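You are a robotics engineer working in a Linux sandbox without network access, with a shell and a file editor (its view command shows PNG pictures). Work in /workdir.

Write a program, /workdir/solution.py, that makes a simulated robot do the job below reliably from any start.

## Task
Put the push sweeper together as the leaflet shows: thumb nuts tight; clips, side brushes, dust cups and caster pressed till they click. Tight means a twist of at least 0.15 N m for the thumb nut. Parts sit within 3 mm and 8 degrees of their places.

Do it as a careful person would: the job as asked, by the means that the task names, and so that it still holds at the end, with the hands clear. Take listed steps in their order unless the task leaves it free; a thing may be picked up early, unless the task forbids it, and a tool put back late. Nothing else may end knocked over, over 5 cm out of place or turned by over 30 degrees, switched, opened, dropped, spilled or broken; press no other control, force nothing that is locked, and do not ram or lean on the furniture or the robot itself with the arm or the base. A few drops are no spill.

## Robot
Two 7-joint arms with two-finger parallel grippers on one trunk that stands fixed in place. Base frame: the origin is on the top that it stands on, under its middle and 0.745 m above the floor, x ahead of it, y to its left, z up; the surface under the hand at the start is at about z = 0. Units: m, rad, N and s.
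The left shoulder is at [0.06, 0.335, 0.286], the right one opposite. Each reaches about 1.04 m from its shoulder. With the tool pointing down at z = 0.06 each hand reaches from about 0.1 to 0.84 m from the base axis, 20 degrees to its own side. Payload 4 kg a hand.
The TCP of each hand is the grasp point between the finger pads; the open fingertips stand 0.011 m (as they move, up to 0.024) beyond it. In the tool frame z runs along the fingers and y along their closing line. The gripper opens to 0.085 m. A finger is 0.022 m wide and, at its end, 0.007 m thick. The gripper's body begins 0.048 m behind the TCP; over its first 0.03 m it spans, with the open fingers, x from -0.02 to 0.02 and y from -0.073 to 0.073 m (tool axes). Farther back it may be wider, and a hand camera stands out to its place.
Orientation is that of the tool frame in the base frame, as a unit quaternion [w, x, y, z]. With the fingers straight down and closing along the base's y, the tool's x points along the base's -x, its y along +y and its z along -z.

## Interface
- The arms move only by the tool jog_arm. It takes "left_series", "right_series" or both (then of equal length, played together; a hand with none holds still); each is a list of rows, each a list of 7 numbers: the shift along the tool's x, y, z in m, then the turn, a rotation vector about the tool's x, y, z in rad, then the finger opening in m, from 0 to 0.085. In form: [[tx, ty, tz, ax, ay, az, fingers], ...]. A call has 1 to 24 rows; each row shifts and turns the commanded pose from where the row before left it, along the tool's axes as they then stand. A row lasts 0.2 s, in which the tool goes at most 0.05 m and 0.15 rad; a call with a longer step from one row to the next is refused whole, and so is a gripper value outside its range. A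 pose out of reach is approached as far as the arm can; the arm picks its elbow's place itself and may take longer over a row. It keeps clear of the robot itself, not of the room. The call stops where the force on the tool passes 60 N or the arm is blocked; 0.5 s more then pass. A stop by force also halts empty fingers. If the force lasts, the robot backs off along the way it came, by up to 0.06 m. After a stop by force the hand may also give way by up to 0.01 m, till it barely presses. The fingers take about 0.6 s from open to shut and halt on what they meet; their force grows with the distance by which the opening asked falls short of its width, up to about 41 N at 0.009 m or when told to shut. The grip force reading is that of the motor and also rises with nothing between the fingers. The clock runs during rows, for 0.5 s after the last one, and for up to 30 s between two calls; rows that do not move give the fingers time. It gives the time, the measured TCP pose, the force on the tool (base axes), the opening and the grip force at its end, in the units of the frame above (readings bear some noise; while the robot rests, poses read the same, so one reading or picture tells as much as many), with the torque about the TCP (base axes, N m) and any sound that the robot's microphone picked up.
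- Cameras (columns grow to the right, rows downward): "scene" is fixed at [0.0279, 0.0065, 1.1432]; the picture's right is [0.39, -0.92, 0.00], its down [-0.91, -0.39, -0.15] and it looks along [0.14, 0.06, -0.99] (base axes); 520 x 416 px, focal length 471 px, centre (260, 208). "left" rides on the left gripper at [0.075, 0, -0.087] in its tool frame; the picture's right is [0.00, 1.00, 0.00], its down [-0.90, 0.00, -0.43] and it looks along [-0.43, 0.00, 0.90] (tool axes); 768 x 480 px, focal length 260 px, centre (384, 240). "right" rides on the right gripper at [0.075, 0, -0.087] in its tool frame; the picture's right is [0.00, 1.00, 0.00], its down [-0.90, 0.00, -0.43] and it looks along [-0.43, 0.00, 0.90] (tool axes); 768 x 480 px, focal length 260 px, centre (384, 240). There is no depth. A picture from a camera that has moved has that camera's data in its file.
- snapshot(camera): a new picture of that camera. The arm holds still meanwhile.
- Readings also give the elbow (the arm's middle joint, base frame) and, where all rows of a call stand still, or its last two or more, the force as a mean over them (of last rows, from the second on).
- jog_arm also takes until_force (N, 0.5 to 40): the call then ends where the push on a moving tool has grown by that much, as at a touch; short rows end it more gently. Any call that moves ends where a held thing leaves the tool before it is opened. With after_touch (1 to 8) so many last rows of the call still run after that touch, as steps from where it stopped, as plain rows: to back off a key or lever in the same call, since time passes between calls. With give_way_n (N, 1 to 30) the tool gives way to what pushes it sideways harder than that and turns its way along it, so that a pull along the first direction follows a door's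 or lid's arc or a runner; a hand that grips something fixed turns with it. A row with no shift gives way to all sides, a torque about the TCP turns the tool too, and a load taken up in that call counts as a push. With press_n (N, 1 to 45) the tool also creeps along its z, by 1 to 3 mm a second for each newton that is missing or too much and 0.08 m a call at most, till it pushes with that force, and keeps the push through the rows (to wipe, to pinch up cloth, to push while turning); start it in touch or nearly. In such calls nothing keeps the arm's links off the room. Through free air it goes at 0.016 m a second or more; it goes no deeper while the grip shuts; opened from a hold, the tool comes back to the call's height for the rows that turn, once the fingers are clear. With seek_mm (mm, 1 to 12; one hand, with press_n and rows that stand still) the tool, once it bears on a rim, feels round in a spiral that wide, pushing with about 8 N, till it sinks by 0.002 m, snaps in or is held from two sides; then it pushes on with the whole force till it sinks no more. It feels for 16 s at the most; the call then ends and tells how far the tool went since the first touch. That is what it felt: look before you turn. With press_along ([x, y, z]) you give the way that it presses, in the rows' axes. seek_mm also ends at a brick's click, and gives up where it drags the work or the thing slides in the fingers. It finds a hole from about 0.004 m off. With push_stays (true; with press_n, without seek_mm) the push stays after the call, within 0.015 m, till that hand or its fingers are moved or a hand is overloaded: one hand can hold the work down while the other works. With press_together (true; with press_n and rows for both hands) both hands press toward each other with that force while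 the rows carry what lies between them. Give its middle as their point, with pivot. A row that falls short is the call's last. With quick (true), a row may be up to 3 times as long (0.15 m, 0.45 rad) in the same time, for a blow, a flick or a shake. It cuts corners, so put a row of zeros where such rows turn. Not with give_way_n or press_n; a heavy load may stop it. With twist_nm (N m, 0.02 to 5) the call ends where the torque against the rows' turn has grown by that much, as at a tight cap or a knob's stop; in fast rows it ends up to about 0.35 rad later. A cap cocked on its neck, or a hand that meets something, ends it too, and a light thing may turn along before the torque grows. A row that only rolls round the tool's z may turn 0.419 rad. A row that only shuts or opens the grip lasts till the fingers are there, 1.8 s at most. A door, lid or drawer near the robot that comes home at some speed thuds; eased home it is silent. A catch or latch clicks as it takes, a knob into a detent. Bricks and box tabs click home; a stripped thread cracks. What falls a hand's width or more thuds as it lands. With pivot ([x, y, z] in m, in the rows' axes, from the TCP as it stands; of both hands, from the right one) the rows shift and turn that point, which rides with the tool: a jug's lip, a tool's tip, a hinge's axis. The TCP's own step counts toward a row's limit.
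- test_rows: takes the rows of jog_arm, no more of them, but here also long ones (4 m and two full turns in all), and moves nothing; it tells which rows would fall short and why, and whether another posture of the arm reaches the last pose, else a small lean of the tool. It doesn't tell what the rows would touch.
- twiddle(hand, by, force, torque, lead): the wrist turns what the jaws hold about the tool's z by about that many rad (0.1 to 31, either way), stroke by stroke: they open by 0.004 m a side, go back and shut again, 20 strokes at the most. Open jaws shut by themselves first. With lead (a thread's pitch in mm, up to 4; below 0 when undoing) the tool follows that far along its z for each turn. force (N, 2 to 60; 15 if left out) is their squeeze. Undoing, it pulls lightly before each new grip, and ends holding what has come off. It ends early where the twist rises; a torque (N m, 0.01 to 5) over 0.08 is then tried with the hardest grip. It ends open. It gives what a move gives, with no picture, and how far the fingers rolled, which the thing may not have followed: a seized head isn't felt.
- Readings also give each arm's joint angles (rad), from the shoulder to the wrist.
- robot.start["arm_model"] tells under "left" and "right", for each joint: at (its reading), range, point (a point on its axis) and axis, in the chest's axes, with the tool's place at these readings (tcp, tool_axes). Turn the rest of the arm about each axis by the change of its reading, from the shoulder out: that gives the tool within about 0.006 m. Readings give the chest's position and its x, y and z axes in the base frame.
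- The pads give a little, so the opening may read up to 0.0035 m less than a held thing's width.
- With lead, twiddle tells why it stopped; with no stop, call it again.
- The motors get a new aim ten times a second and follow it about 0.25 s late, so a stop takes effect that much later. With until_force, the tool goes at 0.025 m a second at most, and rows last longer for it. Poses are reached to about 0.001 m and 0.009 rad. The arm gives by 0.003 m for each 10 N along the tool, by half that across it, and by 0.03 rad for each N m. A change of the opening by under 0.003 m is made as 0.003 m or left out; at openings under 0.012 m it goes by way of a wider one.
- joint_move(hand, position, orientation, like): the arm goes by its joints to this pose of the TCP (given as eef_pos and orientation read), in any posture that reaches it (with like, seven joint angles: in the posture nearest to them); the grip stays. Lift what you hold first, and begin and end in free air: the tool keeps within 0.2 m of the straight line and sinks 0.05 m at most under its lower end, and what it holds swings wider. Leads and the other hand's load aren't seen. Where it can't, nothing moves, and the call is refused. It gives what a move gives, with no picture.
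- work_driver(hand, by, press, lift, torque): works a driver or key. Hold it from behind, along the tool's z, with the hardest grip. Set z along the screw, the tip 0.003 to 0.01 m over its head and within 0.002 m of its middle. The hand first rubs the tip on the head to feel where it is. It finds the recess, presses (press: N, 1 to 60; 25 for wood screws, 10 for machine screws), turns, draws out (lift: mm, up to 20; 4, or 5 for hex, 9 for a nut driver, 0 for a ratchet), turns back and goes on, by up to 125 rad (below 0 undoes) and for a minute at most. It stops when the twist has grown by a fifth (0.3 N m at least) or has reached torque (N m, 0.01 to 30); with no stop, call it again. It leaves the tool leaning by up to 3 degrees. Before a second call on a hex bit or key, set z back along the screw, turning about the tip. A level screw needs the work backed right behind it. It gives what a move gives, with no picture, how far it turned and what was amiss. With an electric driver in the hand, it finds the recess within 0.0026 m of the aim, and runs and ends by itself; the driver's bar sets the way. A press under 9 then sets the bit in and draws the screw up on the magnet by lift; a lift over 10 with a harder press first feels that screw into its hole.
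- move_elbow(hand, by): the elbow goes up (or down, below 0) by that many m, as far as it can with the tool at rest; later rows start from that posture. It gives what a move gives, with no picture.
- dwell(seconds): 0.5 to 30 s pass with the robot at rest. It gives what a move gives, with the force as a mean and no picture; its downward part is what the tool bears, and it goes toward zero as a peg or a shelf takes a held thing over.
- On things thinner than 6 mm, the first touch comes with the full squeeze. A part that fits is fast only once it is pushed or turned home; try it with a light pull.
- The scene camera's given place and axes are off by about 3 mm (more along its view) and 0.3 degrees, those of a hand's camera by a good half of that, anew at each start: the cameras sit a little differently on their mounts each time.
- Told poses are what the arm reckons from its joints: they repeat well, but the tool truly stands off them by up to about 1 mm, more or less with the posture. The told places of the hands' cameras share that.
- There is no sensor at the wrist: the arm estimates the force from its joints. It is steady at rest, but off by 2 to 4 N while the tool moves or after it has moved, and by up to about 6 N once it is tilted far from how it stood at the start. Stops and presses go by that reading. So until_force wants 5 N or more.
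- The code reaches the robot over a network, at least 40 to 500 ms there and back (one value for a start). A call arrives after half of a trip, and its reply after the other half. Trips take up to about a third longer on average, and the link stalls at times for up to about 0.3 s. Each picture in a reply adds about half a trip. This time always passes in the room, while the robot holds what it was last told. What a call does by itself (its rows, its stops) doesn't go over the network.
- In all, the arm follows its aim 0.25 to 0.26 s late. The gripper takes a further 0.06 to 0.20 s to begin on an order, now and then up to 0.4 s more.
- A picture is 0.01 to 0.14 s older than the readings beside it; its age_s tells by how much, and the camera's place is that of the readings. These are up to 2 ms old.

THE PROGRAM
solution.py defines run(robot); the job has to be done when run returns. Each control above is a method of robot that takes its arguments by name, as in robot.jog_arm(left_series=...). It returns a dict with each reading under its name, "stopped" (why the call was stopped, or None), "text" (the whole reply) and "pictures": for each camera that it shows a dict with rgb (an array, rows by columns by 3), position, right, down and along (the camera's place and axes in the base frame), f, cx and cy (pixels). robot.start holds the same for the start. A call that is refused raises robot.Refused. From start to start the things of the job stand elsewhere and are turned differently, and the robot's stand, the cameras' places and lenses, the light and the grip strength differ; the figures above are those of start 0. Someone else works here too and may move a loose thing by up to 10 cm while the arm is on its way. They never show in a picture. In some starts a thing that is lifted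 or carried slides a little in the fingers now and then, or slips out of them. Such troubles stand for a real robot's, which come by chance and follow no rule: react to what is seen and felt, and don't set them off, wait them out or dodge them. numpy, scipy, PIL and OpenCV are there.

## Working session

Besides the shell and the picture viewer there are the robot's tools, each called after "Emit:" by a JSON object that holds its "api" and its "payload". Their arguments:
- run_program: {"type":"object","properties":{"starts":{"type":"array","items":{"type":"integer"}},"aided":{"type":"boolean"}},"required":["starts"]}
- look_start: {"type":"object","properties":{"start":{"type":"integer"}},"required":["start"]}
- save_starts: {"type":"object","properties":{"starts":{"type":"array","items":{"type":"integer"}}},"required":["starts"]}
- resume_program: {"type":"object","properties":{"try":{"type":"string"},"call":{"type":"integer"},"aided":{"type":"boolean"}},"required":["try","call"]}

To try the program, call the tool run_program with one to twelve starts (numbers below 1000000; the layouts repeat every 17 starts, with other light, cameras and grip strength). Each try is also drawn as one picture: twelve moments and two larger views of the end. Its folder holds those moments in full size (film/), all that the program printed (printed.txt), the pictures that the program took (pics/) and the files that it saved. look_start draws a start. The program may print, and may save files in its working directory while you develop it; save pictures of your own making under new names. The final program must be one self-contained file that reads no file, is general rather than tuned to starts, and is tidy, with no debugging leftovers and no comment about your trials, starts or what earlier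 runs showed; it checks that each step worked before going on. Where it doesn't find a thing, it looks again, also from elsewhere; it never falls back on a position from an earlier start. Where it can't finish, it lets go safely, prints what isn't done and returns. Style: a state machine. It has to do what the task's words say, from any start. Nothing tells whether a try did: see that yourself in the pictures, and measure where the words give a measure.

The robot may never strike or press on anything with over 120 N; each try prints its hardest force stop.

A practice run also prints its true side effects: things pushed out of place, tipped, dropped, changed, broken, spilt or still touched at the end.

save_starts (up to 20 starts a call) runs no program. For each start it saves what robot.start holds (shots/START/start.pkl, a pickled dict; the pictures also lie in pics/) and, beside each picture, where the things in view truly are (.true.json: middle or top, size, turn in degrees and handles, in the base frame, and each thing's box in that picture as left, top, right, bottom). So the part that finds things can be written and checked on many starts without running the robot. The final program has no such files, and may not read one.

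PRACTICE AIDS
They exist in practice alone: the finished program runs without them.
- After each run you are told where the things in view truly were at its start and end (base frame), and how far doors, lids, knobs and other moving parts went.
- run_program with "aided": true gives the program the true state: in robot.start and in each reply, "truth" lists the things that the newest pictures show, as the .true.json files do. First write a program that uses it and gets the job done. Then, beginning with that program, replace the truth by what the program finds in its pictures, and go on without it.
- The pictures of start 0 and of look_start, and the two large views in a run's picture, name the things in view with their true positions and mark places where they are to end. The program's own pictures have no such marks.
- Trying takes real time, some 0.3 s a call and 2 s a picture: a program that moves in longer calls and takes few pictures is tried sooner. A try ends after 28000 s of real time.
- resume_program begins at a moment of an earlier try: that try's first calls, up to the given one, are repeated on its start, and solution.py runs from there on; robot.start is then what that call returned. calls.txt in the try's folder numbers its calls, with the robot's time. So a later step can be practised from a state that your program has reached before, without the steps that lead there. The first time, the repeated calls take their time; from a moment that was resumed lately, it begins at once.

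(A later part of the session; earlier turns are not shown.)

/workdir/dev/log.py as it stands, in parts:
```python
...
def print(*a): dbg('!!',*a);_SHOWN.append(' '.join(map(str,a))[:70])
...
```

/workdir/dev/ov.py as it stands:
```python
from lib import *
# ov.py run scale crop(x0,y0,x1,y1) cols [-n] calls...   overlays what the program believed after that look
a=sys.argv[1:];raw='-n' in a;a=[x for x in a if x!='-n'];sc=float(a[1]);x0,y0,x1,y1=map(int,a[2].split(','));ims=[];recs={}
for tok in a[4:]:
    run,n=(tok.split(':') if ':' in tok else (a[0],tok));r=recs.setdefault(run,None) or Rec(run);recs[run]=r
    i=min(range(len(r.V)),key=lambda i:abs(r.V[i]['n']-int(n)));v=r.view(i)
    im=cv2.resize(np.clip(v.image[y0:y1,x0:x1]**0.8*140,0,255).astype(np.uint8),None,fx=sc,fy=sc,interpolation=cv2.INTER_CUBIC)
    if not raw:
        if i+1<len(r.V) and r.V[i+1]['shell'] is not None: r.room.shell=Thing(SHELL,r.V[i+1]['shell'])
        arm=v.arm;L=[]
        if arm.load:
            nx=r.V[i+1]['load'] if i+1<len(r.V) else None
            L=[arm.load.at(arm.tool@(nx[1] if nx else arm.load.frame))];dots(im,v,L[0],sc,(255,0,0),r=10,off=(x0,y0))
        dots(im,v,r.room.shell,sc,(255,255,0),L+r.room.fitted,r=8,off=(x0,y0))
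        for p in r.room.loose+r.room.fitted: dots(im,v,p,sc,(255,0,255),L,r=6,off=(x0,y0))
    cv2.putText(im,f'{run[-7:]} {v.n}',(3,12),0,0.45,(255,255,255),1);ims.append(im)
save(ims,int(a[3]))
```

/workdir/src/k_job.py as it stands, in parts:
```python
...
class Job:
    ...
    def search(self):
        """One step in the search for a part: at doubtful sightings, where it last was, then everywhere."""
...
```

Emit:
{"api": "run_program", "payload": {"starts": [83,108,85,86,87,89,90,92,93,94,95,97]}}

```text
start 83: the program ran to its end; ended at 1876 s after 1181 calls; force stops 0; side effects: none; picture: runs/026_start83/film.png
truly, at the start (base frame, m): sweeper shell middle [0.29, -0.252, 0.023], turned -87.0 degrees; small gear middle [0.126, 0.083, 0.01], turned -156.0 degrees; large gear middle [0.233, 0.105, 0.019], turned 49.0 degrees; sweeper wheel middle [0.451, -0.61, 0.033], turned -85.0 degrees; middle gear middle [0.018, -0.419, 0.01], turned 64.0 degrees; large gear middle [0.339, -0.469, 0.019], turned -166.0 degrees; sweeper wheel middle [0.455, -0.662, 0.033], turned -85.0 degrees; brush roller middle [0.441, -0.504, 0.033], turned -85.0 degrees; lint comb middle [0.299, 0.06, 0.019], turned -86.0 degrees; gear cover middle [0.448, -0.252, 0.013], turned -93.0 degrees; axle clip middle [0.563, 0.057, 0.008], turned -72.0 degrees; dust cup middle [0.109, -0.081, 0.017], turned 109.0 degrees; thumb nut middle [0.217, 0.011, 0.008], turned -41.0 degrees; side brush middle [0.368, 0.035, 0.009], turned -3.0 degrees; axle clip middle [0.557, -0.497, 0.008], turned -111.0 degrees; dust cup middle [0.021, -0.669, 0.017], turned -91.0 degrees
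truly, at the end (base frame, m): sweeper shell middle [0.283, -0.253, 0.023], turned -88.0 degrees; small gear middle [0.292, -0.343, 0.021], turned -123.0 degrees; middle gear middle [0.314, -0.328, 0.021], turned -105.0 degrees; large gear middle [0.347, -0.337, 0.03], turned 22.0 degrees; sweeper wheel middle [0.26, -0.142, 0.031], turned 93.0 degrees; small gear middle [0.285, -0.163, 0.021], turned -155.0 degrees; middle gear middle [0.308, -0.176, 0.021], turned 145.0 degrees; large gear middle [0.34, -0.164, 0.03], turned -25.0 degrees; sweeper wheel middle [0.267, -0.366, 0.031], turned 92.0 degrees; brush roller middle [0.264, -0.253, 0.031], turned -88.0 degrees; lint comb middle [0.298, -0.252, 0.023], turned -88.0 degrees; gear cover middle [0.343, -0.251, 0.034], turned -88.0 degrees; axle clip middle [0.261, -0.169, 0.037], turned -88.0 degrees; dust cup middle [0.216, -0.32, 0.021], turned -88.0 degrees; thumb nut middle [0.343, -0.224, 0.045], turned 12.0 degrees; side brush middle [0.339, -0.342, 0.047], turned 122.0 degrees
1 msgs: the sweeper is put together cpu 207

start 108: the program ran to its end; ended at 2256 s after 1365 calls; force stops 0; side effects: none; picture: runs/026_start108/film.png
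truly, at the start (base frame, m): sweeper shell middle [0.249, -0.13, 0.023], turned -48.0 degrees; small gear middle [0.253, 0.082, 0.01], turned -37.0 degrees; middle gear middle [0.125, -0.27, 0.01], turned -69.0 degrees; large gear middle [0.048, -0.18, 0.019], turned -124.0 degrees; sweeper wheel middle [0.609, -0.244, 0.033], turned -45.0 degrees; small gear middle [0.525, -0.25, 0.01], turned -5.0 degrees; middle gear middle [0.423, -0.257, 0.01], turned -127.0 degrees; large gear middle [0.528, -0.511, 0.019], turned -115.0 degrees; sweeper wheel middle [0.646, -0.282, 0.033], turned -45.0 degrees; brush roller middle [0.534, -0.169, 0.033], turned -45.0 degrees; lint comb middle [0.073, 0.158, 0.019], turned 60.0 degrees; gear cover middle [0.369, -0.018, 0.013], turned -45.0 degrees; axle clip middle [-0.005, 0.188, 0.008], turned -169.0 degrees; dust cup middle [0.11, 0.065, 0.017], turned 56.0 degrees; thumb nut middle [-0.136, -0.019, 0.008], turned -176.0 degrees; side brush middle [0.223, 0.256, 0.009], turned -33.0 degrees
truly, at the end (base frame, m): sweeper shell middle [0.254, -0.137, 0.023], turned -51.0 degrees; middle gear middle [0.228, -0.061, 0.021], turned -16.0 degrees; large gear middle [0.247, -0.032, 0.03], turned 49.0 degrees; sweeper wheel middle [0.169, -0.063, 0.031], turned 129.0 degrees; small gear middle [0.202, -0.064, 0.021], turned 15.0 degrees; middle gear middle [0.324, -0.178, 0.021], turned -70.0 degrees; large gear middle [0.356, -0.166, 0.03], turned -50.0 degrees; sweeper wheel middle [0.31, -0.236, 0.031], turned 129.0 degrees; brush roller middle [0.239, -0.15, 0.031], turned -51.0 degrees; lint comb middle [0.266, -0.128, 0.023], turned -51.0 degrees; gear cover middle [0.302, -0.099, 0.034], turned -51.0 degrees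; axle clip middle [0.293, -0.215, 0.037], turned -51.0 degrees; dust cup middle [0.241, -0.231, 0.021], turned -51.0 degrees; thumb nut middle [0.284, -0.078, 0.045], turned 162.0 degrees; side brush middle [0.254, -0.026, 0.047], turned -50.0 degrees; axle clip middle [0.186, -0.084, 0.037], turned 129.0 degrees
8 msgs: ALIGN: the comb has slipped out | SET_ASIDE: the left arm finds no free way | the sweeper is put together cpu 360

start 85: the program ran to its end; ended at 2021 s after 1228 calls; force stops 0; side effects: none; picture: runs/026_start85/film.png
truly, at the start (base frame, m): sweeper shell middle [0.304, 0.04, 0.023], turned -90.0 degrees; small gear middle [0.125, 0.071, 0.01], turned -119.0 degrees; middle gear middle [0.416, 0.458, 0.01], turned -157.0 degrees; large gear middle [0.341, 0.417, 0.019], turned -75.0 degrees; sweeper wheel middle [0.453, -0.277, 0.033], turned -88.0 degrees; small gear middle [0.233, -0.191, 0.01], turned -22.0 degrees; middle gear middle [0.286, -0.309, 0.01], turned 62.0 degrees; large gear middle [0.146, -0.079, 0.019], turned 55.0 degrees; sweeper wheel middle [0.454, -0.33, 0.033], turned -88.0 degrees; brush roller middle [0.45, -0.171, 0.033], turned -88.0 degrees; lint comb middle [0.196, 0.271, 0.019], turned -149.0 degrees; gear cover middle [0.452, 0.047, 0.013], turned -96.0 degrees; axle clip middle [0.156, 0.366, 0.008], turned 148.0 degrees; dust cup middle [0.454, 0.384, 0.017], turned -166.0 degrees; thumb nut middle [0.21, 0.35, 0.008], turned 87.0 degrees; side brush middle [0.22, 0.547, 0.009], turned 124.0 degrees
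truly, at the end (base frame, m): sweeper shell middle [0.3, 0.05, 0.023], turned -92.0 degrees; small gear middle [0.303, -0.04, 0.021], turned -115.0 degrees; middle gear middle [0.331, 0.125, 0.021], turned -100.0 degrees; sweeper wheel middle [0.277, -0.061, 0.031], turned 88.0 degrees; small gear middle [0.309, 0.14, 0.021], turned 60.0 degrees; middle gear middle [0.326, -0.027, 0.021], turned 94.0 degrees; large gear middle [0.358, -0.039, 0.03], turned -40.0 degrees; sweeper wheel middle [0.286, 0.163, 0.031], turned 88.0 degrees; brush roller middle [0.281, 0.051, 0.031], turned 88.0 degrees; lint comb middle [0.316, 0.05, 0.023], turned 88.0 degrees; gear cover middle [0.361, 0.048, 0.034], turned -92.0 degrees; axle clip middle [0.279, -0.034, 0.037], turned 87.0 degrees; dust cup middle [0.229, -0.012, 0.021], turned -92.0 degrees; thumb nut middle [0.361, 0.021, 0.045], turned -151.0 degrees; side brush middle [0.373, 0.134, 0.047], turned -93.0 degrees; axle clip middle [0.284, 0.135, 0.037], turned -91.0 degrees
2 msgs: GRASP: the large gear is no longer where it was | the sweeper is put together cpu 255

start 86: the program ran to its end; ended at 2273 s after 1259 calls; force stops 0; side effects: none; picture: runs/026_start86/film.png
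truly, at the start (base frame, m): sweeper shell middle [0.304, -0.167, 0.023], turned -88.0 degrees; small gear middle [0.451, 0.109, 0.01], turned 105.0 degrees; middle gear middle [0.304, 0.394, 0.01], turned -98.0 degrees; large gear middle [0.441, 0.336, 0.019], turned -122.0 degrees; sweeper wheel middle [0.456, -0.476, 0.033], turned -88.0 degrees; middle gear middle [0.562, -0.576, 0.01], turned -153.0 degrees; large gear middle [0.383, -0.663, 0.019], turned 64.0 degrees; sweeper wheel middle [0.456, -0.529, 0.033], turned -88.0 degrees; brush roller middle [0.453, -0.37, 0.033], turned -88.0 degrees; lint comb middle [0.436, 0.01, 0.019], turned 178.0 degrees; gear cover middle [0.451, -0.152, 0.013], turned -91.0 degrees; axle clip middle [0.339, 0.248, 0.008], turned 56.0 degrees; axle clip middle [0.294, -0.344, 0.008], turned -161.0 degrees; dust cup middle [0.112, -0.212, 0.017], turned -34.0 degrees; thumb nut middle [0.28, -0.527, 0.008], turned -155.0 degrees; side brush middle [0.323, -0.43, 0.009], turned -27.0 degrees
truly, at the end (base frame, m): sweeper shell middle [0.313, -0.16, 0.023], turned -88.0 degrees; small gear middle [0.316, -0.07, 0.021], turned -86.0 degrees; middle gear middle [0.343, -0.235, 0.021], turned -32.0 degrees; large gear middle [0.372, -0.072, 0.03], turned 161.0 degrees; sweeper wheel middle [0.291, -0.049, 0.031], turned 92.0 degrees; small gear middle [0.321, -0.25, 0.021], turned -54.0 degrees; middle gear middle [0.339, -0.084, 0.021], turned 162.0 degrees; large gear middle [0.376, -0.245, 0.03], turned 164.0 degrees; sweeper wheel middle [0.296, -0.272, 0.031], turned 91.0 degrees; brush roller middle [0.294, -0.16, 0.031], turned 91.0 degrees; lint comb middle [0.328, -0.16, 0.023], turned -88.0 degrees; gear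 cover middle [0.374, -0.158, 0.034], turned -89.0 degrees; axle clip middle [0.291, -0.076, 0.037], turned -89.0 degrees; dust cup middle [0.242, -0.098, 0.021], turned -88.0 degrees; thumb nut middle [0.373, -0.132, 0.045], turned 111.0 degrees; side brush middle [0.364, -0.077, 0.047], turned 121.0 degrees
2 msgs: GRASP: the caster is no longer where it was | the sweeper is put together cpu 270

start 87: the program ran to its end; ended at 2475 s after 1527 calls; force stops 0; side effects: none; picture: runs/026_start87/film.png
truly, at the start (base frame, m): sweeper shell middle [0.304, 0.146, 0.023], turned -90.0 degrees; small gear middle [0.223, 0.365, 0.01], turned 45.0 degrees; middle gear middle [0.091, 0.426, 0.01], turned 21.0 degrees; large gear middle [0.385, 0.355, 0.019], turned -36.0 degrees; sweeper wheel middle [0.451, -0.195, 0.033], turned -90.0 degrees; small gear middle [0.526, -0.184, 0.01], turned -30.0 degrees; middle gear middle [0.28, -0.225, 0.01], turned -85.0 degrees; large gear middle [0.14, -0.016, 0.019], turned -170.0 degrees; sweeper wheel middle [0.449, -0.248, 0.033], turned -90.0 degrees; brush roller middle [0.451, -0.089, 0.033], turned -90.0 degrees; lint comb middle [0.071, 0.509, 0.019], turned -5.0 degrees; gear cover middle [0.45, 0.143, 0.013], turned -89.0 degrees; axle clip middle [0.449, 0.351, 0.008], turned 79.0 degrees; dust cup middle [0.288, 0.543, 0.017], turned 169.0 degrees; thumb nut middle [0.514, 0.413, 0.008], turned 85.0 degrees; side brush middle [0.481, 0.572, 0.009], turned -2.0 degrees
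truly, at the end (base frame, m): sweeper shell middle [0.32, 0.161, 0.023], turned -84.0 degrees; small gear middle [0.317, 0.251, 0.021], turned -78.0 degrees; middle gear middle [0.34, 0.24, 0.021], turned -77.0 degrees; large gear middle [0.371, 0.254, 0.031], turned -96.0 degrees; sweeper wheel middle [0.312, 0.048, 0.031], turned -84.0 degrees; small gear middle [0.335, 0.072, 0.021], turned 13.0 degrees; middle gear middle [0.356, 0.088, 0.021], turned -115.0 degrees; large gear middle [0.389, 0.081, 0.031], turned 164.0 degrees; sweeper wheel middle [0.29, 0.27, 0.031], turned -85.0 degrees; brush roller middle [0.301, 0.159, 0.031], turned 96.0 degrees; lint comb middle [0.335, 0.163, 0.023], turned -84.0 degrees; gear cover middle [0.406, 0.171, 0.027], turned -84.0 degrees; axle clip middle [0.31, 0.075, 0.037], turned 96.0 degrees; dust cup middle [0.258, 0.09, 0.021], turned -84.0 degrees; thumb nut middle [0.378, 0.194, 0.045], turned 105.0 degrees; side brush middle [0.381, 0.086, 0.048], turned 53.0 degrees
6 msgs: GRASP: the cover has slipped out | ALIGN: the cover has slipped out | INSERT: the side brush doesn't go into its place | the sweeper is put together cpu 358

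start 89: the program ran to its end; ended at 2494 s after 1245 calls; force stops 0; side effects: none; picture: runs/026_start89/film.png
truly, at the start (base frame, m): sweeper shell middle [0.268, -0.048, 0.023], turned -87.0 degrees; small gear middle [0.327, 0.344, 0.01], turned 80.0 degrees; middle gear middle [0.416, 0.303, 0.01], turned 125.0 degrees; sweeper wheel middle [0.451, -0.395, 0.033], turned -90.0 degrees; small gear middle [0.334, -0.247, 0.01], turned -58.0 degrees; middle gear middle [0.129, -0.241, 0.01], turned -180.0 degrees; sweeper wheel middle [0.449, -0.448, 0.033], turned -90.0 degrees; brush roller middle [0.451, -0.289, 0.033], turned -90.0 degrees; lint comb middle [0.316, 0.226, 0.019], turned 23.0 degrees; gear cover middle [0.46, -0.071, 0.013], turned -94.0 degrees; axle clip middle [0.433, 0.245, 0.008], turned -162.0 degrees; dust cup middle [0.339, 0.144, 0.017], turned -15.0 degrees; thumb nut middle [0.26, 0.169, 0.008], turned -156.0 degrees; side brush middle [0.455, 0.124, 0.009], turned 12.0 degrees; axle clip middle [0.163, -0.337, 0.008], turned 133.0 degrees; dust cup middle [0.597, -0.297, 0.017], turned -176.0 degrees
truly, at the end (base frame, m): sweeper shell middle [0.261, -0.047, 0.023], turned -89.0 degrees; small gear middle [0.265, 0.043, 0.021], turned 46.0 degrees; middle gear middle [0.287, 0.029, 0.021], turned -106.0 degrees; large gear middle [0.32, 0.041, 0.03], turned -83.0 degrees; sweeper wheel middle [0.239, 0.064, 0.031], turned -88.0 degrees; small gear middle [0.269, -0.137, 0.021], turned -120.0 degrees; middle gear middle [0.291, -0.123, 0.021], turned -180.0 degrees; large gear middle [0.325, -0.132, 0.03], turned 15.0 degrees; sweeper wheel middle [0.245, -0.159, 0.031], turned -88.0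 degrees; brush roller middle [0.242, -0.048, 0.031], turned 91.0 degrees; lint comb middle [0.277, -0.047, 0.023], turned -89.0 degrees; gear cover middle [0.323, -0.046, 0.034], turned -88.0 degrees; axle clip middle [0.24, 0.037, 0.037], turned 92.0 degrees; dust cup middle [0.194, -0.114, 0.021], turned -88.0 degrees; thumb nut middle [0.322, -0.019, 0.045], turned -67.0 degrees; side brush middle [0.328, 0.043, 0.047], turned -74.0 degrees
1 msgs: the sweeper is put together cpu 260

start 90: the program ran to its end; ended at 1717 s after 431 calls; force stops 0; side effects: sw pinion0 on the floor; picture: runs/026_start90/film.png
truly, at the start (base frame, m): sweeper shell middle [0.294, 0.05, 0.023], turned -90.0 degrees; middle gear middle [0.164, 0.297, 0.01], turned 131.0 degrees; large gear middle [0.321, 0.386, 0.019], turned 4.0 degrees; sweeper wheel middle [0.44, -0.284, 0.033], turned -95.0 degrees; small gear middle [0.36, -0.2, 0.01], turned 45.0 degrees; middle gear middle [0.308, -0.298, 0.01], turned 107.0 degrees; large gear middle [0.587, -0.277, 0.019], turned -93.0 degrees; sweeper wheel middle [0.435, -0.336, 0.033], turned -95.0 degrees; brush roller middle [0.449, -0.178, 0.033], turned -95.0 degrees; lint comb middle [0.371, 0.514, 0.019], turned -56.0 degrees; gear cover middle [0.448, 0.078, 0.013], turned -91.0 degrees; axle clip middle [0.206, 0.433, 0.008], turned 110.0 degrees; dust cup middle [0.114, 0.192, 0.017], turned 112.0 degrees; thumb nut middle [0.223, 0.567, 0.008], turned 28.0 degrees; side brush middle [0.251, 0.278, 0.009], turned 101.0 degrees; axle clip middle [0.203, -0.25, 0.008], turned 88.0 degrees
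truly, at the end (base frame, m): sweeper shell middle [0.293, 0.05, 0.023], turned -90.0 degrees; middle gear middle [0.164, 0.297, 0.01], turned 131.0 degrees; large gear middle [0.321, 0.386, 0.019], turned 4.0 degrees; sweeper wheel middle [0.44, -0.284, 0.033], turned -95.0 degrees; small gear middle [0.299, -0.04, 0.021], turned 29.0 degrees; middle gear middle [0.308, -0.298, 0.01], turned 107.0 degrees; large gear middle [0.587, -0.277, 0.019], turned -93.0 degrees; sweeper wheel middle [0.435, -0.336, 0.033], turned -95.0 degrees; brush roller middle [0.449, -0.178, 0.033], turned -95.0 degrees; lint comb middle [0.371, 0.514, 0.019], turned -56.0 degrees; gear cover middle [0.448, 0.078, 0.013], turned -91.0 degrees; axle clip middle [0.206, 0.433, 0.008], turned 110.0 degrees; dust cup middle [0.114, 0.192, 0.017], turned 112.0 degrees; thumb nut middle [0.223, 0.567, 0.008], turned 28.0 degrees; side brush middle [0.251, 0.278, 0.009], turned 101.0 degrees; axle clip middle [0.203, -0.25, 0.008], turned 88.0 degrees
8 msgs: GRASP: the fingers don't find the small gear as it was seen | CHOOSE: no grasp on the small gear can be reached | SEARCH: the right arm finds no free way | not done: small gear (1), middle gear (2), large gear (2), comb (1), r cpu 737

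start 92: the program ran to its end; ended at 2613 s after 1272 calls; force stops 0; side effects: none; picture: runs/026_start92/film.png
truly, at the start (base frame, m): sweeper shell middle [0.25, 0.113, 0.023], turned -91.0 degrees; small gear middle [0.063, 0.151, 0.01], turned 68.0 degrees; middle gear middle [0.371, 0.456, 0.01], turned -64.0 degrees; large gear middle [0.119, 0.492, 0.019], turned 19.0 degrees; sweeper wheel middle [0.395, -0.231, 0.033], turned -88.0 degrees; small gear middle [0.166, -0.095, 0.01], turned 4.0 degrees; middle gear middle [0.094, -0.003, 0.01], turned 85.0 degrees; large gear middle [0.026, -0.148, 0.019], turned -26.0 degrees; sweeper wheel middle [0.395, -0.283, 0.033], turned -88.0 degrees; brush roller middle [0.392, -0.124, 0.033], turned -88.0 degrees; lint comb middle [0.345, 0.612, 0.019], turned 40.0 degrees; gear cover middle [0.4, 0.1, 0.013], turned -90.0 degrees; axle clip middle [0.006, 0.251, 0.008], turned -75.0 degrees; dust cup middle [0.148, 0.616, 0.017], turned 22.0 degrees; thumb nut middle [0.335, 0.392, 0.008], turned -107.0 degrees; side brush middle [0.333, 0.307, 0.009], turned 1.0 degrees
truly, at the end (base frame, m): sweeper shell middle [0.246, 0.113, 0.023], turned -92.0 degrees; small gear middle [0.255, 0.203, 0.021], turned -133.0 degrees; middle gear middle [0.272, 0.036, 0.021], turned 84.0 degrees; large gear middle [0.305, 0.024, 0.03], turned -137.0 degrees; sweeper wheel middle [0.231, 0.226, 0.031], turned -92.0 degrees; small gear middle [0.25, 0.023, 0.021], turned 66.0 degrees; middle gear middle [0.277, 0.188, 0.021], turned 35.0 degrees; sweeper wheel middle [0.224, 0.002, 0.031], turned -92.0 degrees; brush roller middle [0.227, 0.113, 0.031], turned 88.0 degrees; lint comb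 middle [0.262, 0.113, 0.023], turned 88.0 degrees; gear cover middle [0.307, 0.111, 0.034], turned -92.0 degrees; axle clip middle [0.23, 0.198, 0.037], turned 88.0 degrees; dust cup middle [0.175, 0.051, 0.021], turned -92.0 degrees; thumb nut middle [0.308, 0.138, 0.045], turned -48.0 degrees; side brush middle [0.319, 0.199, 0.047], turned -78.0 degrees; axle clip middle [0.224, 0.029, 0.037], turned -92.0 degrees
2 msgs: GRASP: the comb has slipped out | the sweeper is put together cpu 235

start 93: the program ran to its end; ended at 2267 s after 1354 calls; force stops 0; side effects: none; picture: runs/026_start93/film.png
truly, at the start (base frame, m): sweeper shell middle [0.244, 0.1, 0.023], turned -90.0 degrees; middle gear middle [0.135, 0.499, 0.01], turned 168.0 degrees; large gear middle [0.063, 0.421, 0.019], turned 144.0 degrees; sweeper wheel middle [0.401, -0.245, 0.033], turned -90.0 degrees; small gear middle [0.599, -0.168, 0.01], turned -110.0 degrees; middle gear middle [0.065, -0.086, 0.01], turned -148.0 degrees; large gear middle [0.282, -0.094, 0.019], turned -107.0 degrees; sweeper wheel middle [0.399, -0.298, 0.033], turned -90.0 degrees; brush roller middle [0.401, -0.139, 0.033], turned -90.0 degrees; lint comb middle [0.249, 0.289, 0.019], turned 27.0 degrees; gear cover middle [0.387, 0.099, 0.013], turned -89.0 degrees; axle clip middle [0.06, 0.181, 0.008], turned 126.0 degrees; dust cup middle [0.345, 0.441, 0.017], turned 79.0 degrees; thumb nut middle [0.162, 0.347, 0.008], turned -7.0 degrees; side brush middle [0.385, 0.601, 0.009], turned 15.0 degrees; axle clip middle [0.084, -0.151, 0.008], turned 19.0 degrees
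truly, at the end (base frame, m): sweeper shell middle [0.243, 0.097, 0.023], turned -93.0 degrees; small gear middle [0.253, 0.187, 0.021], turned -96.0 degrees; middle gear middle [0.275, 0.172, 0.021], turned 112.0 degrees; large gear middle [0.308, 0.181, 0.03], turned 26.0 degrees; sweeper wheel middle [0.23, 0.21, 0.031], turned -93.0 degrees; small gear middle [0.244, 0.007, 0.021], turned -152.0 degrees; middle gear middle [0.267, 0.02, 0.021], turned -64.0 degrees; large gear middle [0.3, 0.008, 0.03], turned -110.0 degrees; sweeper wheel middle [0.218, -0.013, 0.031], turned 87.0 degrees; brush roller middle [0.224, 0.099, 0.031], turned 87.0 degrees; lint comb middle [0.259, 0.096, 0.023], turned 87.0 degrees; gear cover middle [0.305, 0.095, 0.034], turned 87.0 degrees; axle clip middle [0.228, 0.183, 0.037], turned 87.0 degrees; dust cup middle [0.171, 0.036, 0.021], turned -93.0 degrees; thumb nut middle [0.305, 0.121, 0.045], turned 26.0 degrees; side brush middle [0.3, 0.184, 0.047], turned 73.0 degrees
2 msgs: GRASP: the side brush is no longer where it was | the sweeper is put together cpu 277

start 94: the program ran to its end; ended at 1980 s after 1149 calls; force stops 0; side effects: none; picture: runs/026_start94/film.png
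truly, at the start (base frame, m): sweeper shell middle [0.297, -0.055, 0.023], turned -89.0 degrees; small gear middle [0.036, 0.168, 0.01], turned 11.0 degrees; middle gear middle [0.252, 0.209, 0.01], turned 149.0 degrees; large gear middle [0.17, 0.285, 0.019], turned 43.0 degrees; sweeper wheel middle [0.438, -0.375, 0.033], turned -90.0 degrees; small gear middle [0.361, -0.238, 0.01], turned -108.0 degrees; middle gear middle [0.555, -0.334, 0.01], turned -22.0 degrees; large gear middle [0.153, -0.069, 0.019], turned -108.0 degrees; sweeper wheel middle [0.436, -0.428, 0.033], turned -90.0 degrees; brush roller middle [0.439, -0.269, 0.033], turned -90.0 degrees; lint comb middle [0.359, 0.247, 0.019], turned -160.0 degrees; gear cover middle [0.45, -0.05, 0.013], turned -90.0 degrees; axle clip middle [0.228, 0.407, 0.008], turned 112.0 degrees; dust cup middle [0.416, 0.163, 0.017], turned -76.0 degrees; thumb nut middle [0.477, 0.317, 0.008], turned 43.0 degrees; side brush middle [0.336, 0.379, 0.009], turned 63.0 degrees
truly, at the end (base frame, m): sweeper shell middle [0.299, -0.047, 0.023], turned -91.0 degrees; small gear middle [0.307, 0.043, 0.021], turned 154.0 degrees; middle gear middle [0.329, 0.028, 0.021], turned 132.0 degrees; large gear middle [0.362, 0.038, 0.03], turned 140.0 degrees; sweeper wheel middle [0.278, -0.159, 0.031], turned -91.0 degrees; small gear middle [0.304, -0.137, 0.021], turned -119.0 degrees; middle gear middle [0.326, -0.124, 0.021], turned -85.0 degrees; sweeper wheel middle [0.282, 0.065, 0.031], turned -91.0 degrees; brush roller middle [0.28, -0.047, 0.031], turned 89.0 degrees; lint comb middle [0.315, -0.048, 0.023], turned -91.0 degrees; gear cover middle [0.361, -0.048, 0.034], turned -91.0 degrees; axle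 clip middle [0.279, -0.132, 0.037], turned -91.0 degrees; dust cup middle [0.229, -0.111, 0.021], turned -91.0 degrees; thumb nut middle [0.361, -0.021, 0.045], turned -176.0 degrees; side brush middle [0.368, 0.044, 0.047], turned -47.0 degrees; axle clip middle [0.282, 0.037, 0.037], turned -91.0 degrees
1 msgs: the sweeper is put together cpu 236

start 95: the program ran to its end; ended at 127 s after 28 calls; force stops 0; side effects: none; picture: runs/026_start95/film.png
truly, at the start (base frame, m): sweeper shell middle [0.294, -0.15, 0.023], turned -90.0 degrees; middle gear middle [0.328, 0.37, 0.01], turned -154.0 degrees; large gear middle [0.221, 0.115, 0.019], turned 27.0 degrees; sweeper wheel middle [0.431, -0.469, 0.033], turned -92.0 degrees; small gear middle [0.532, -0.639, 0.01], turned 152.0 degrees; middle gear middle [0.331, -0.605, 0.01], turned 64.0 degrees; sweeper wheel middle [0.428, -0.521, 0.033], turned -92.0 degrees; brush roller middle [0.436, -0.363, 0.033], turned -92.0 degrees; lint comb middle [0.297, 0.045, 0.019], turned 16.0 degrees; gear cover middle [0.443, -0.068, 0.013], turned -89.0 degrees; axle clip middle [0.394, 0.258, 0.008], turned 137.0 degrees; dust cup middle [0.117, -0.068, 0.017], turned -39.0 degrees; thumb nut middle [0.077, 0.059, 0.008], turned 111.0 degrees; side brush middle [0.557, 0.081, 0.009], turned 56.0 degrees; axle clip middle [0.344, -0.418, 0.008], turned 4.0 degrees; thumb nut middle [0.454, -0.22, 0.008], turned -76.0 degrees
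truly, at the end (base frame, m): sweeper shell middle [0.294, -0.15, 0.023], turned -90.0 degrees; small gear middle [0.188, 0.217, 0.01], turned 171.0 degrees; middle gear middle [0.328, 0.37, 0.01], turned -154.0 degrees; large gear middle [0.221, 0.115, 0.019], turned 27.0 degrees; sweeper wheel middle [0.431, -0.469, 0.033], turned -92.0 degrees; small gear middle [0.532, -0.639, 0.01], turned 152.0 degrees; middle gear middle [0.331, -0.605, 0.01], turned 64.0 degrees; sweeper wheel middle [0.428, -0.521, 0.033], turned -92.0 degrees; brush roller middle [0.436, -0.363, 0.033], turned -92.0 degrees; lint comb middle [0.297, 0.045, 0.019], turned 16.0 degrees; gear cover middle [0.443, -0.068, 0.013], turned -89.0 degrees; axle clip middle [0.394, 0.258, 0.008], turned 137.0 degrees; dust cup middle [0.117, -0.068, 0.017], turned -39.0 degrees; thumb nut middle [0.077, 0.059, 0.008], turned 111.0 degrees; side brush middle [0.557, 0.081, 0.009], turned 56.0 degrees; axle clip middle [0.344, -0.418, 0.008], turned 4.0 degrees
tion.py", line 2027, in notice
    part = self.take_in(sighting, view.eye)
  File "solution.py", line 2056, in take_in
    shift, twist = part.offset_from(new.frame)
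                   ~~~~~~~~~~~~~~~~^^^^^^^^^^^
  File "solution.py", line 962, in offset_from
    return norm(self.centre - apply(frame, self.shape.centre)), math.acos(min((turns.max() - 1) / 2, 1))
                                                                ~~~~~~~~~^^^^^^^^^^^^^^^^^^^^^^^^^^^^^^^
ValueError: math domain error

0 msgs:  cpu 54

start 97: the program ran to its end; ended at 2324 s after 1262 calls; force stops 0; side effects: none; picture: runs/026_start97/film.png
truly, at the start (base frame, m): sweeper shell middle [0.289, -0.072, 0.023], turned -90.0 degrees; small gear middle [0.149, 0.125, 0.01], turned -150.0 degrees; middle gear middle [0.371, 0.224, 0.01], turned 149.0 degrees; large gear middle [0.062, 0.217, 0.019], turned 93.0 degrees; sweeper wheel middle [0.452, -0.374, 0.033], turned -94.0 degrees; small gear middle [0.306, -0.554, 0.01], turned 132.0 degrees; middle gear middle [0.6, -0.32, 0.01], turned 162.0 degrees; large gear middle [0.095, -0.078, 0.019], turned 13.0 degrees; sweeper wheel middle [0.447, -0.426, 0.033], turned -94.0 degrees; brush roller middle [0.461, -0.268, 0.033], turned -94.0 degrees; lint comb middle [0.493, 0.319, 0.019], turned 7.0 degrees; gear cover middle [0.457, 0.069, 0.013], turned -95.0 degrees; axle clip middle [0.285, 0.354, 0.008], turned 19.0 degrees; dust cup middle [0.274, 0.137, 0.017], turned -180.0 degrees; thumb nut middle [0.143, 0.376, 0.008], turned -40.0 degrees; side brush middle [0.162, 0.237, 0.009], turned -31.0 degrees
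truly, at the end (base frame, m): sweeper shell middle [0.282, -0.071, 0.023], turned -93.0 degrees; small gear middle [0.283, -0.162, 0.021], turned -165.0 degrees; middle gear middle [0.314, 0.003, 0.021], turned 73.0 degrees; large gear middle [0.339, -0.161, 0.03], turned -103.0 degrees; sweeper wheel middle [0.258, -0.182, 0.031], turned -92.0 degrees; small gear middle [0.292, 0.018, 0.021], turned -120.0 degrees; middle gear middle [0.306, -0.149, 0.021], turned -20.0 degrees; large gear middle [0.347, 0.012, 0.03], turned 146.0 degrees; sweeper wheel middle [0.268, 0.041, 0.031], turned -92.0 degrees; brush roller middle [0.263, -0.07, 0.031], turned 87.0 degrees; lint comb middle [0.297, -0.072, 0.023], turned 87.0 degrees; gear cover middle [0.343, -0.074, 0.034], turned 87.0 degrees; axle clip middle [0.267, 0.014, 0.037], turned -93.0 degrees; dust cup middle [0.21, -0.132, 0.021], turned -93.0 degrees; thumb nut middle [0.342, -0.101, 0.045], turned 17.0 degrees; side brush middle [0.331, -0.156, 0.047], turned 57.0 degrees
3 msgs: ALIGN: the wheel has slipped out | GRASP: the clip is no longer where it was | the sweeper is put together cpu 254
```

```bash
cd /workdir && awk '/PLAN cover/{f=1} /PLAN thumb/{if(f)exit} f' runs/026_start87/log.txt | cut -c1-170 | grep -v '^\[[0-9]*\] [A-Z_]* [0-9.]*$' | head -80
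```

```text
[677] PLAN cover left 0.54 [0.061 0.    0.032] [0.449 0.143 0.013] w 46.0 lean 0 0
[681]   notice ['cover0.96']
[681]   seen 0.96 True [ 0.65  0.89 -0.  ] [ 0.  0. -0.]
[683]   close 0.96 [ 0.07 -0.31 -0.18] [-0.  0. -0.]
[692]   width 46.1 missed [0.36 0.35 0.15] [-0.2 -0.2 -0.1] [-0.5  1.   1.2]
[693] !! GRASP: the cover has slipped out
[697]   notice ['cover0.96']
[697] PLAN cover left 0.5 [0.061 0.    0.032] [0.448 0.143 0.013] w 46.0 lean 0 0
[699]   notice ['cover0.96']
[699]   seen 0.96 True [ 0.02 -0.34 -0.  ] [ 0.  0. -0.]
[701]   close 0.96 [ 0.16 -0.11 -0.11] [-0.  0.  0.]
[710]   width 46.1 missed [-0.36 -0.02 -0.53] [-0.2 -0.2  0.2] [ 0.7 -0.2  0.7]
[712] !! ALIGN: the cover has slipped out
[716]   placed cover 1 [0.56 0.56] [ 0.37  0.38 -0.51] [-0.6 -0.5 -0.1]
```

View /workdir/runs/026_start87/film.png

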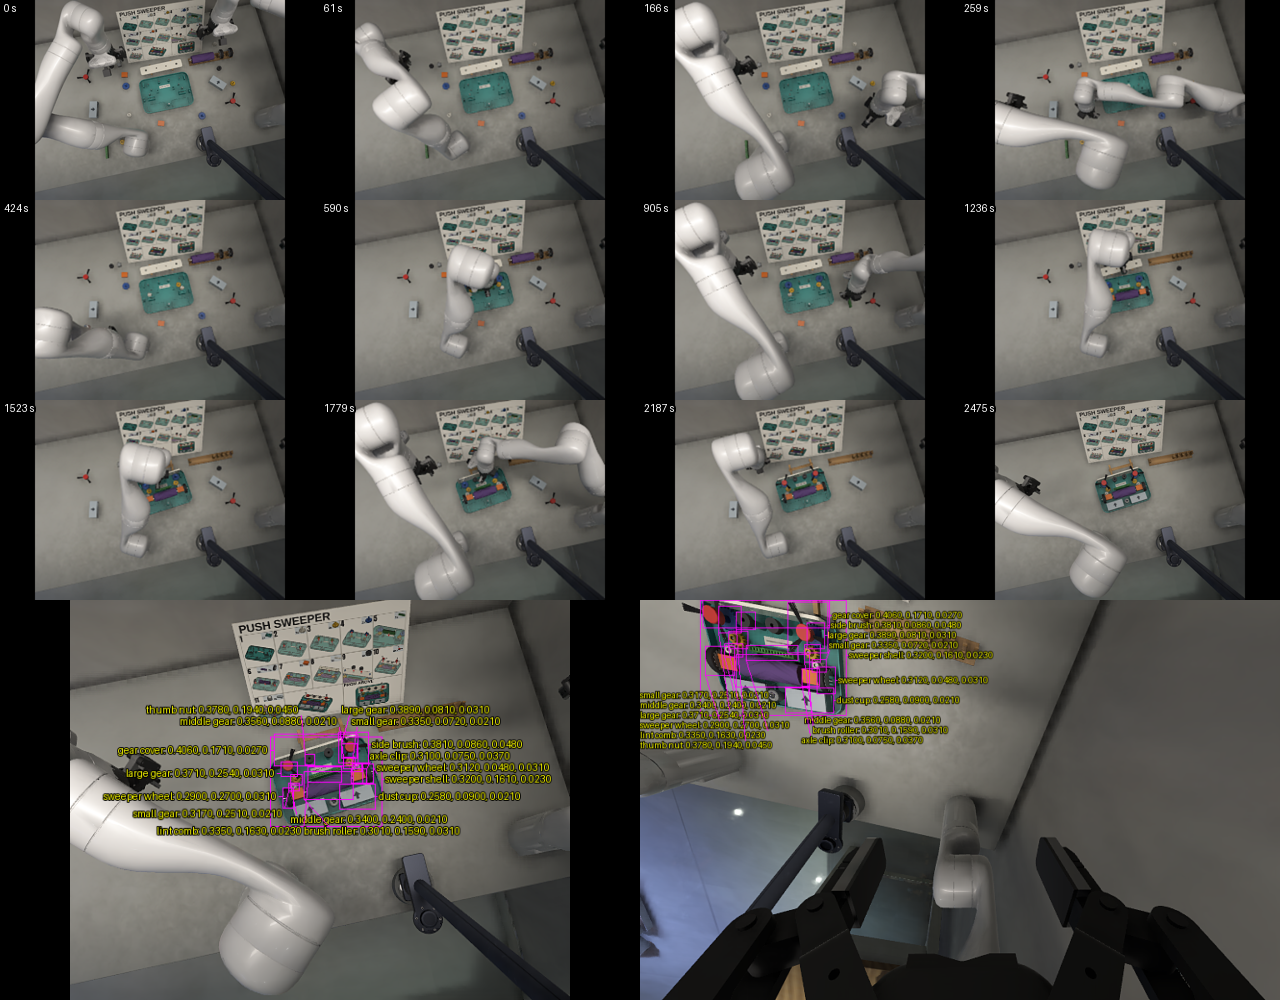

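```bash
cd /workdir && cat > dev/t65.py <<'E'
import sys,re,glob,collections,numpy as np
T=collections.defaultdict(list)
for d in sorted(sum((glob.glob('/workdir/runs/'+g) for g in sys.argv[1:]),[])):
    try: L=open(d+'/log.txt').read().split('\n')
    except: continue
    for l in L:
        m=re.search(r'\[(\d+)\]\s+placed (.*?) (\d) \[(.*?)\]',l)
        if m: T[m.group(2),m.group(3)].append((max(map(float,m.group(4).split())),d[-11:].strip('s/')+':'+m.group(1)))
for k,v in sorted(T.items()):
    v.sort();print(k,len(v),np.percentile([a for a,_ in v],[5,25,50]).round(2),v[:4])
E
python dev/t65.py '02[3-6]_*'; cd dev; python ov.py 026_start87 1.3 0,0,768,480 1 716
```

```text
('caster', '1') 32 [0.47 0.57 0.68] [(0.42, '023_start46:1082'), (0.46, '023_start49:1382'), (0.47, '023_start47:1147'), (0.51, '023_start74:1334')]
('clip', '1') 64 [0.68 0.76 0.87] [(0.6, '024_start61:467'), (0.64, '024_start71:474'), (0.67, '024_start91:402'), (0.68, '023_start47:446')]
('comb', '1') 32 [0.72 0.75 0.78] [(0.67, '023_start49:343'), (0.71, '026_start92:305'), (0.72, '023_start47:279'), (0.72, '024_start66:265')]
('cover', '1') 32 [0.88 0.92 0.94] [(0.56, '026_start87:716'), (0.88, '023_start49:565'), (0.88, '024_start71:506'), (0.88, '024_start91:464')]
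('dust cup', '1') 73 [0.82 0.89 0.92] [(0.57, '024_start66:1267'), (0.78, '025_start61:341'), (0.79, '023_start49:1530'), (0.81, '024_start79:1474')]
('large gear', '1') 64 [0.6  0.68 0.72] [(0.55, '023_start49:260'), (0.58, '023_start58:232'), (0.58, '024_start91:211'), (0.6, '024_start68:197')]
('middle gear', '1') 64 [0.7  0.78 0.82] [(0.64, '024_start91:183'), (0.65, '024_start61:173'), (0.7, '023_start47:151'), (0.7, '023_start58:146')]
('roller', '1') 32 [0.61 0.7  0.72] [(0.57, '023_start55:316'), (0.61, '023_start49:372'), (0.61, '023_start62:363'), (0.64, '024_start71:310')]
('side brush', '1') 68 [0.61 0.72 0.76] [(0.51, '023_start49:1217'), (0.55, '023_start58:1057'), (0.58, '026_start92:1101'), (0.61, '023_start58:1021')]
('side brush', '3') 4 [0.72 0.75 0.76] [(0.71, '023_start49:1252'), (0.76, '023_start48:1121'), (0.76, '023_start52:1075'), (0.79, '023_start48:1086')]
('small gear', '1') 65 [0.66 0.72 0.76] [(0.56, '024_start70:114'), (0.62, '024_start70:84'), (0.65, '024_start79:78'), (0.66, '023_start49:77')]
('thumb nut', '1') 919 [0.66 0.74 0.8 ] [(0.5, '024_start70:528'), (0.59, '023_start49:1109'), (0.62, '023_start49:1049'), (0.62, '023_start49:1089')]
('wheel', '1') 65 [0.54 0.64 0.71] [(0.52, '023_start74:409'), (0.54, '023_start47:351'), (0.54, '023_start48:463'), (0.54, '023_start49:406')]
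('wheel', '3') 3 [0.53 0.53 0.53] [(0.53, '023_start48:415'), (0.53, '023_start62:488'), (0.54, '023_start48:369')]
```

View /workdir/v/a.png

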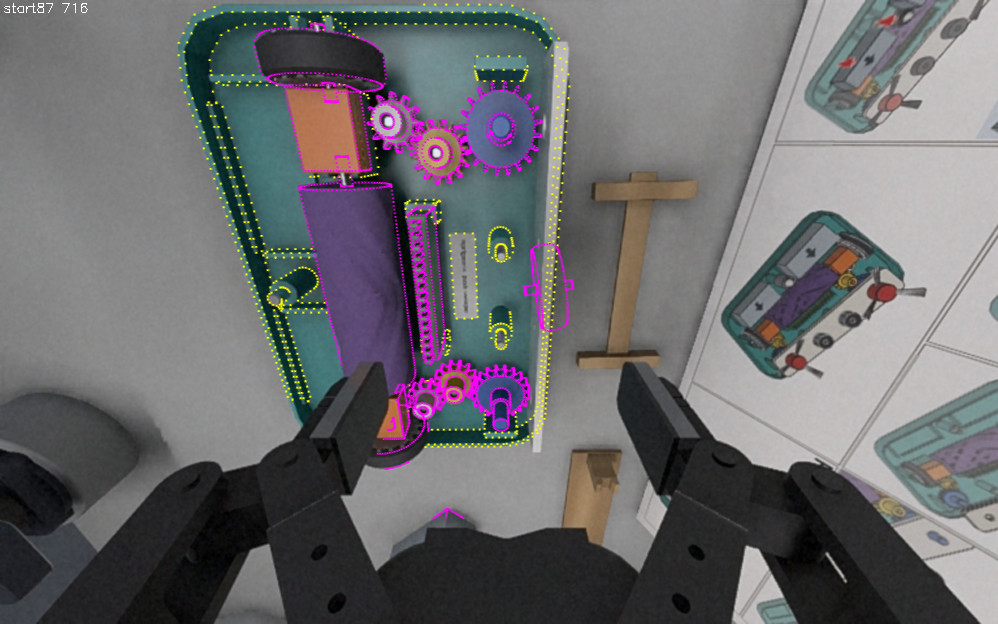

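```bash
cd /workdir && sed -n '1,/^class Locator/p' src/g_finder.py
```

```text
# ---------------------------------------------------------------- finding the parts

def disc(radius):
    return cv2.getStructuringElement(cv2.MORPH_ELLIPSE, (2 * radius + 1,) * 2)


def silhouette(view, thing, solids=slice(None)):
    """A window of the picture round a thing, and the pixels in it that these of its solids cover."""
    around = view.project(thing.corners)
    low = np.clip(around.min(0) - 9, 0, PICTURE_SIZE - 1).astype(int)
    high = np.clip(around.max(0) + 11, low + 1, PICTURE_SIZE).astype(int)
    mask = np.zeros((high - low)[::-1], np.uint8)
    for solid in thing.shape.solids[solids]:
        pixels = np.clip(np.round(view.project(apply(thing.frame, solid.corners))), -9999, 9999) - low
        cv2.fillConvexPoly(mask, cv2.convexHull(np.int32(pixels)), 1)
    return np.s_[low[1]:high[1], low[0]:high[0]], mask


def paint_of(view, kind, shade):
    """The pixels that have about the colour of such a part."""
    if not kind.is_grey:
        hue = np.arctan2(view.tint[..., 1], view.tint[..., 0])
        return (norm(view.tint) > 0.19) & (np.abs(hue - math.atan2(*kind.tint[::-1])) < 16 * DEG)
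    return (norm(view.tint - np.multiply(kind.tint, kind.is_dark)) <= 0.19) & (shade > kind.shade[0]) & (shade < kind.shade[1])


def ends_match(view, caster):
    """1 if the caster's ball glints and its bore is dark, as far as they are in sight; less if not."""
    def brightness(points):
        return view.sample(view.bright, view.project(apply(caster.frame, points)))

    eye = apply(inverse(caster.frame), view.eye)
    ball = np.array([(*spot, z) for radius, z in ((6.5, 22), (4.5, 24.5), (2, 25.8)) for spot in circle(radius)]) * MM
    ball = ball[~caster.shape.hides(eye, ball, -MM)]
    bore, rim = (brightness(np.insert(circle(radius), 2, 0, 1) * MM) for radius in (2, 7.5))
    glint = np.ptp(brightness(ball)) if len(ball) > 20 else 1
    depth = np.median(rim) - bore.max() if unit(eye)[2] < -0.35 else 1
    return np.interp(glint, (0.15, 0.45), (0.75, 1)) * np.interp(depth, (0, 0.15), (0.75, 1))


def ways_to_lie(kind):
    """Each rest of a part, with the yaws that tell its looks apart."""
    for rest in [pose((0, 0, kind.perch or 0))] * bool(kind.perch) + kind.rests:
        period = kind.period if abs(rest[2, 2]) > 0.99 else math.tau
        yield rest, np.arange(0, period + 1e-3, np.clip(2.5 * MM / kind.shape.radius, 2 * DEG, period / 4 + 1e-2))


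class Finder:
    """Picks the parts that lie on the table out of one view: blobs of their colour give guesses, their edges decide."""

    def __init__(self, view, others, kinds=KINDS):
        self.view, self.others, self.kinds = view, others, kinds
        pixels = np.mgrid[2:PICTURE_SIZE[1]:4, 2:PICTURE_SIZE[0]:4].reshape(2, -1)[::-1].T
        ground = view.on_level(pixels, 0.005)
        near = norm(ground - view.eye) < min(0.75, 2.4 * view.eye[2])
        clear = (view.shows(ground, others, 3 * MM) & near).reshape(PICTURE_SIZE[::-1] // 4)
        self.clear = cv2.resize(np.uint8(clear), tuple(PICTURE_SIZE), interpolation=cv2.INTER_NEAREST) > 0
        self.free = self.clear.copy()
        coarse = np.uint8(np.clip(np.exp(view.bright[2::4, 2::4]) * 110, 1, 255))
        coarse[~clear] = (np.indices(clear.shape).sum(0) % 2 * 255)[~clear]
        table = cv2.medianBlur(coarse, 2 * int(0.02 * view.focal / view.eye[2]) + 1)
        self.shade = view.bright - np.log(np.clip(cv2.resize(table, tuple(PICTURE_SIZE)), 10, 128) / 110)
        detail = cv2.GaussianBlur(self.shade, (0, 0), 0.8) - cv2.GaussianBlur(self.shade, (0, 0), 2.5)
        self.busy = np.abs(detail) > 0.035 + 0.5 * view.grain
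        self.paints = {kind: paint_of(view, kind, self.shade) for kind in KINDS}
        grey, soft = norm(view.tint) <= 0.19, cv2.GaussianBlur(view.tint, (0, 0), 1.5)
        for kind in (NUT, WHEEL):           # darker than the shadows round about
            width = int(np.clip(1.6 * kind.shape.radius * view.focal / view.eye[2], 10, 60))
            around = cv2.morphologyEx(self.shade, cv2.MORPH_CLOSE, np.ones((2 * width + 1,) * 2, np.uint8))
            self.paints[kind] &= self.shade < np.minimum(around, 0) - 0.35
        blueness, brighter = soft[..., 1] - soft[..., 0], cv2.GaussianBlur(self.shade, (0, 0), 1.5) > 0.1
        self.paints[CUP] = (norm(view.tint) <= 0.26) & (blueness > 0.06)
        self.cores = {CUP: (blueness > 0.1, brighter), **dict.fromkeys((NUT, WHEEL), (self.shade < -0.9, self.shade < -0.6))}
        self.paints[SMALL_GEAR] = self.paints[CASTER] = grey & (
            cv2.morphologyEx(np.uint8(self.busy), cv2.MORPH_CLOSE, disc(3)) > 0)

    def guesses(self, kind):
        """The middle of each blob that has about the size of such a part, and how far from it to search (px)."""
        size = np.sort(np.ptp(np.vstack([solid.corners for solid in kind.shape.solids[kind.painted]]), axis=0))
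        found = []
        for core in (*self.cores.get(kind, ()), True):
            paint = np.uint8(self.paints[kind] & self.free & core)
            _, _, stats, middles = cv2.connectedComponentsWithStats(cv2.morphologyEx(paint, cv2.MORPH_OPEN, disc(1)))
            for area, middle in zip(stats[1:, cv2.CC_STAT_AREA], middles[1:]):
                place = self.view.on_level(middle, 0.015)
                scale = self.view.focal / ((place - self.view.eye) @ self.view.frame[:3, 2])
                reach = int(np.clip(0.3 * size[2] * scale, 6, SWEEP_REACH))
                if 0.3 * size[0] * size[2] < area / scale ** 2 < 3.5 * size[1] * size[2] and all(
                        norm(middle - other) > 0.6 * reach for _, other, _ in found):
                    found.append((area / scale ** 2, middle, reach))
        return [guess[1:] for guess in sorted(found, key=lambda guess: -guess[0])[:12]]

    def judged(self, part):
        """The part, fitted to the picture and given a score from 0 to 1."""
        view, kind = self.view, part.kind
        outline = Outline(view, part, self.others, 400)
        frame = settle([outline], part, ON_TABLE, reaches=(3, 2, 2))
        if part.shape.radius > 0.048 and len(outline) >= 8 and abs(frame[2, 1]) < 0.3:
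            slid = [frame @ pose(EY * by) for by in np.arange(-0.4, 0.4, 0.0125) * part.shape.radius]
            part = part.at(max(slid, key=outline.agreement))
            outline = Outline(view, part, self.others, 400)
            frame = settle([outline], part, ON_TABLE, reaches=(3, 2, 2))
        part = Part(kind.shape, frame, kind, seen_from=float(norm(part.centre - view.eye)))
        window, whole = silhouette(view, part)
        inside = (cv2.erode(silhouette(view, part, kind.painted)[1], disc(1)) > 0) & self.clear[window]
        ring = (cv2.dilate(whole, disc(8)) > cv2.dilate(whole, disc(4))) & self.free[window]
        if inside.sum() < 30 or ring.sum() < 30 or outline.share < 0.7:
            return part
        shade, tint = np.median(self.shade[window][inside]), np.median(view.tint[window][inside], 0)
        paint = self.paints[kind][window] & (np.abs(self.shade[window] - shade) < (0.15 if kind is CUP else math.inf))
        crowding = (self.busy[window] | paint if kind.is_grey and kind is not CUP else paint)[ring].mean()
        part.score = outline.agreement(frame) * (1 - max(0, crowding - 0.15) * (0.5 if kind.perch else 1))
        shadow = min(np.median(self.shade[window][ring]), 0)
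        part.score *= np.clip(1 + 4 * min(shade - shadow - kind.shade[0], kind.shade[1] - shade), 0, 1)
        if kind.is_grey:
            part.score *= np.clip(2 - norm(tint - kind.tint) / (0.15 if kind.is_dark else 0.07), 0, 1)
        else:
            part.score *= min(1, paint[inside].mean() / 0.75, norm(tint) / norm(np.array(kind.tint)) / 0.6)
        if kind in (ROLLER, WHEEL) and part.is_upright:
            red, blue = view.tint[window][ring].T
            on_wood = np.mean((red > 0.05) & (blue < -0.1)) > 0.08
            part.score *= 1 if on_wood == bool(part.stand) else 0.75
        part.score *= ends_match(view, part) if kind is CASTER else 1
        return part

    def best_at(self, kind, middle, reach):
        """The way in which such a part lies at this pixel, if it does."""
        best = None
        for order, (rest, yaws) in enumerate(ways_to_lie(kind)):
            part = Part(kind.shape, rest, kind)
            part.frame = shifted(rest, self.view.on_level(middle, part.centre[2]) - part.centre)
            part = max((self.judged(part.at(sweep(self.view, part, some, reach, self.others)))
                        for some in np.array_split(yaws, 2 if yaws[-1] > 5 else 1)), key=lambda p: p.score)
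            part.score *= 0.96 if order and kind is not CASTER else 1
            if best is None or part.score > best.score:
                best = part
            if (order or not kind.perch) and (best.score > 0.85 or best.score < 0.12 and kind.is_grey):
                break
        return best

    def misses(self, part):
        """Whether the part is not there, although the view shows its spot plainly."""
        view = self.view
        if part.askew or norm(part.centre - view.eye) > np.clip(part.seen_from, 0.35, 0.5):
            return False
        plain = view.shows(part.corners[::5], self.others).mean() > 0.9 and view.sample(self.clear, view.project(part.centre))
        if plain and part.is_sure:
            return refit(view, part, leeway((4, 4, 0), (0, 0, 4)), ON_TABLE, others=self.others)[1] < 0.27
        return plain and self.judged(part).score < part.kind.doubt - 0.05

    def parts(self, known=()):
        """All the parts that the view shows; those that are known are also tried where they lay."""
        known = [part for part in known if not part.askew and self.view.shows(part.centre[None], self.others)[0]]
        found, candidates = [], []

        def accept(least):
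            for part in sorted(candidates, key=lambda p: -p.score):
                window, whole = silhouette(self.view, part)
                if part.score > least and self.free[window][(whole > 0) & self.clear[window]].mean() > 0.5:
                    found.append(part)
                    self.free[window][cv2.dilate(whole, disc(3)) > 0] = False

        for kinds in ([k for k in KINDS if not k.is_grey], (COVER, CUP), (WHEEL,), (NUT, SMALL_GEAR, CASTER)):
            candidates += [self.judged(part) for part in known if part.kind in kinds]
            candidates += [self.best_at(kind, *guess) for kind in kinds if kind in self.kinds
                           for guess in self.guesses(kind)]
            accept(0.6 if kinds[0].is_grey else 0.45)
        accept(0.4)
        return found


def lattice(half, step):
    """Offsets within half a box's size."""
    return np.stack(np.meshgrid(*[np.arange(-(h // step), h // step + 0.5) * step for h in half]), -1).reshape(-1, 3)


class Locator:
```

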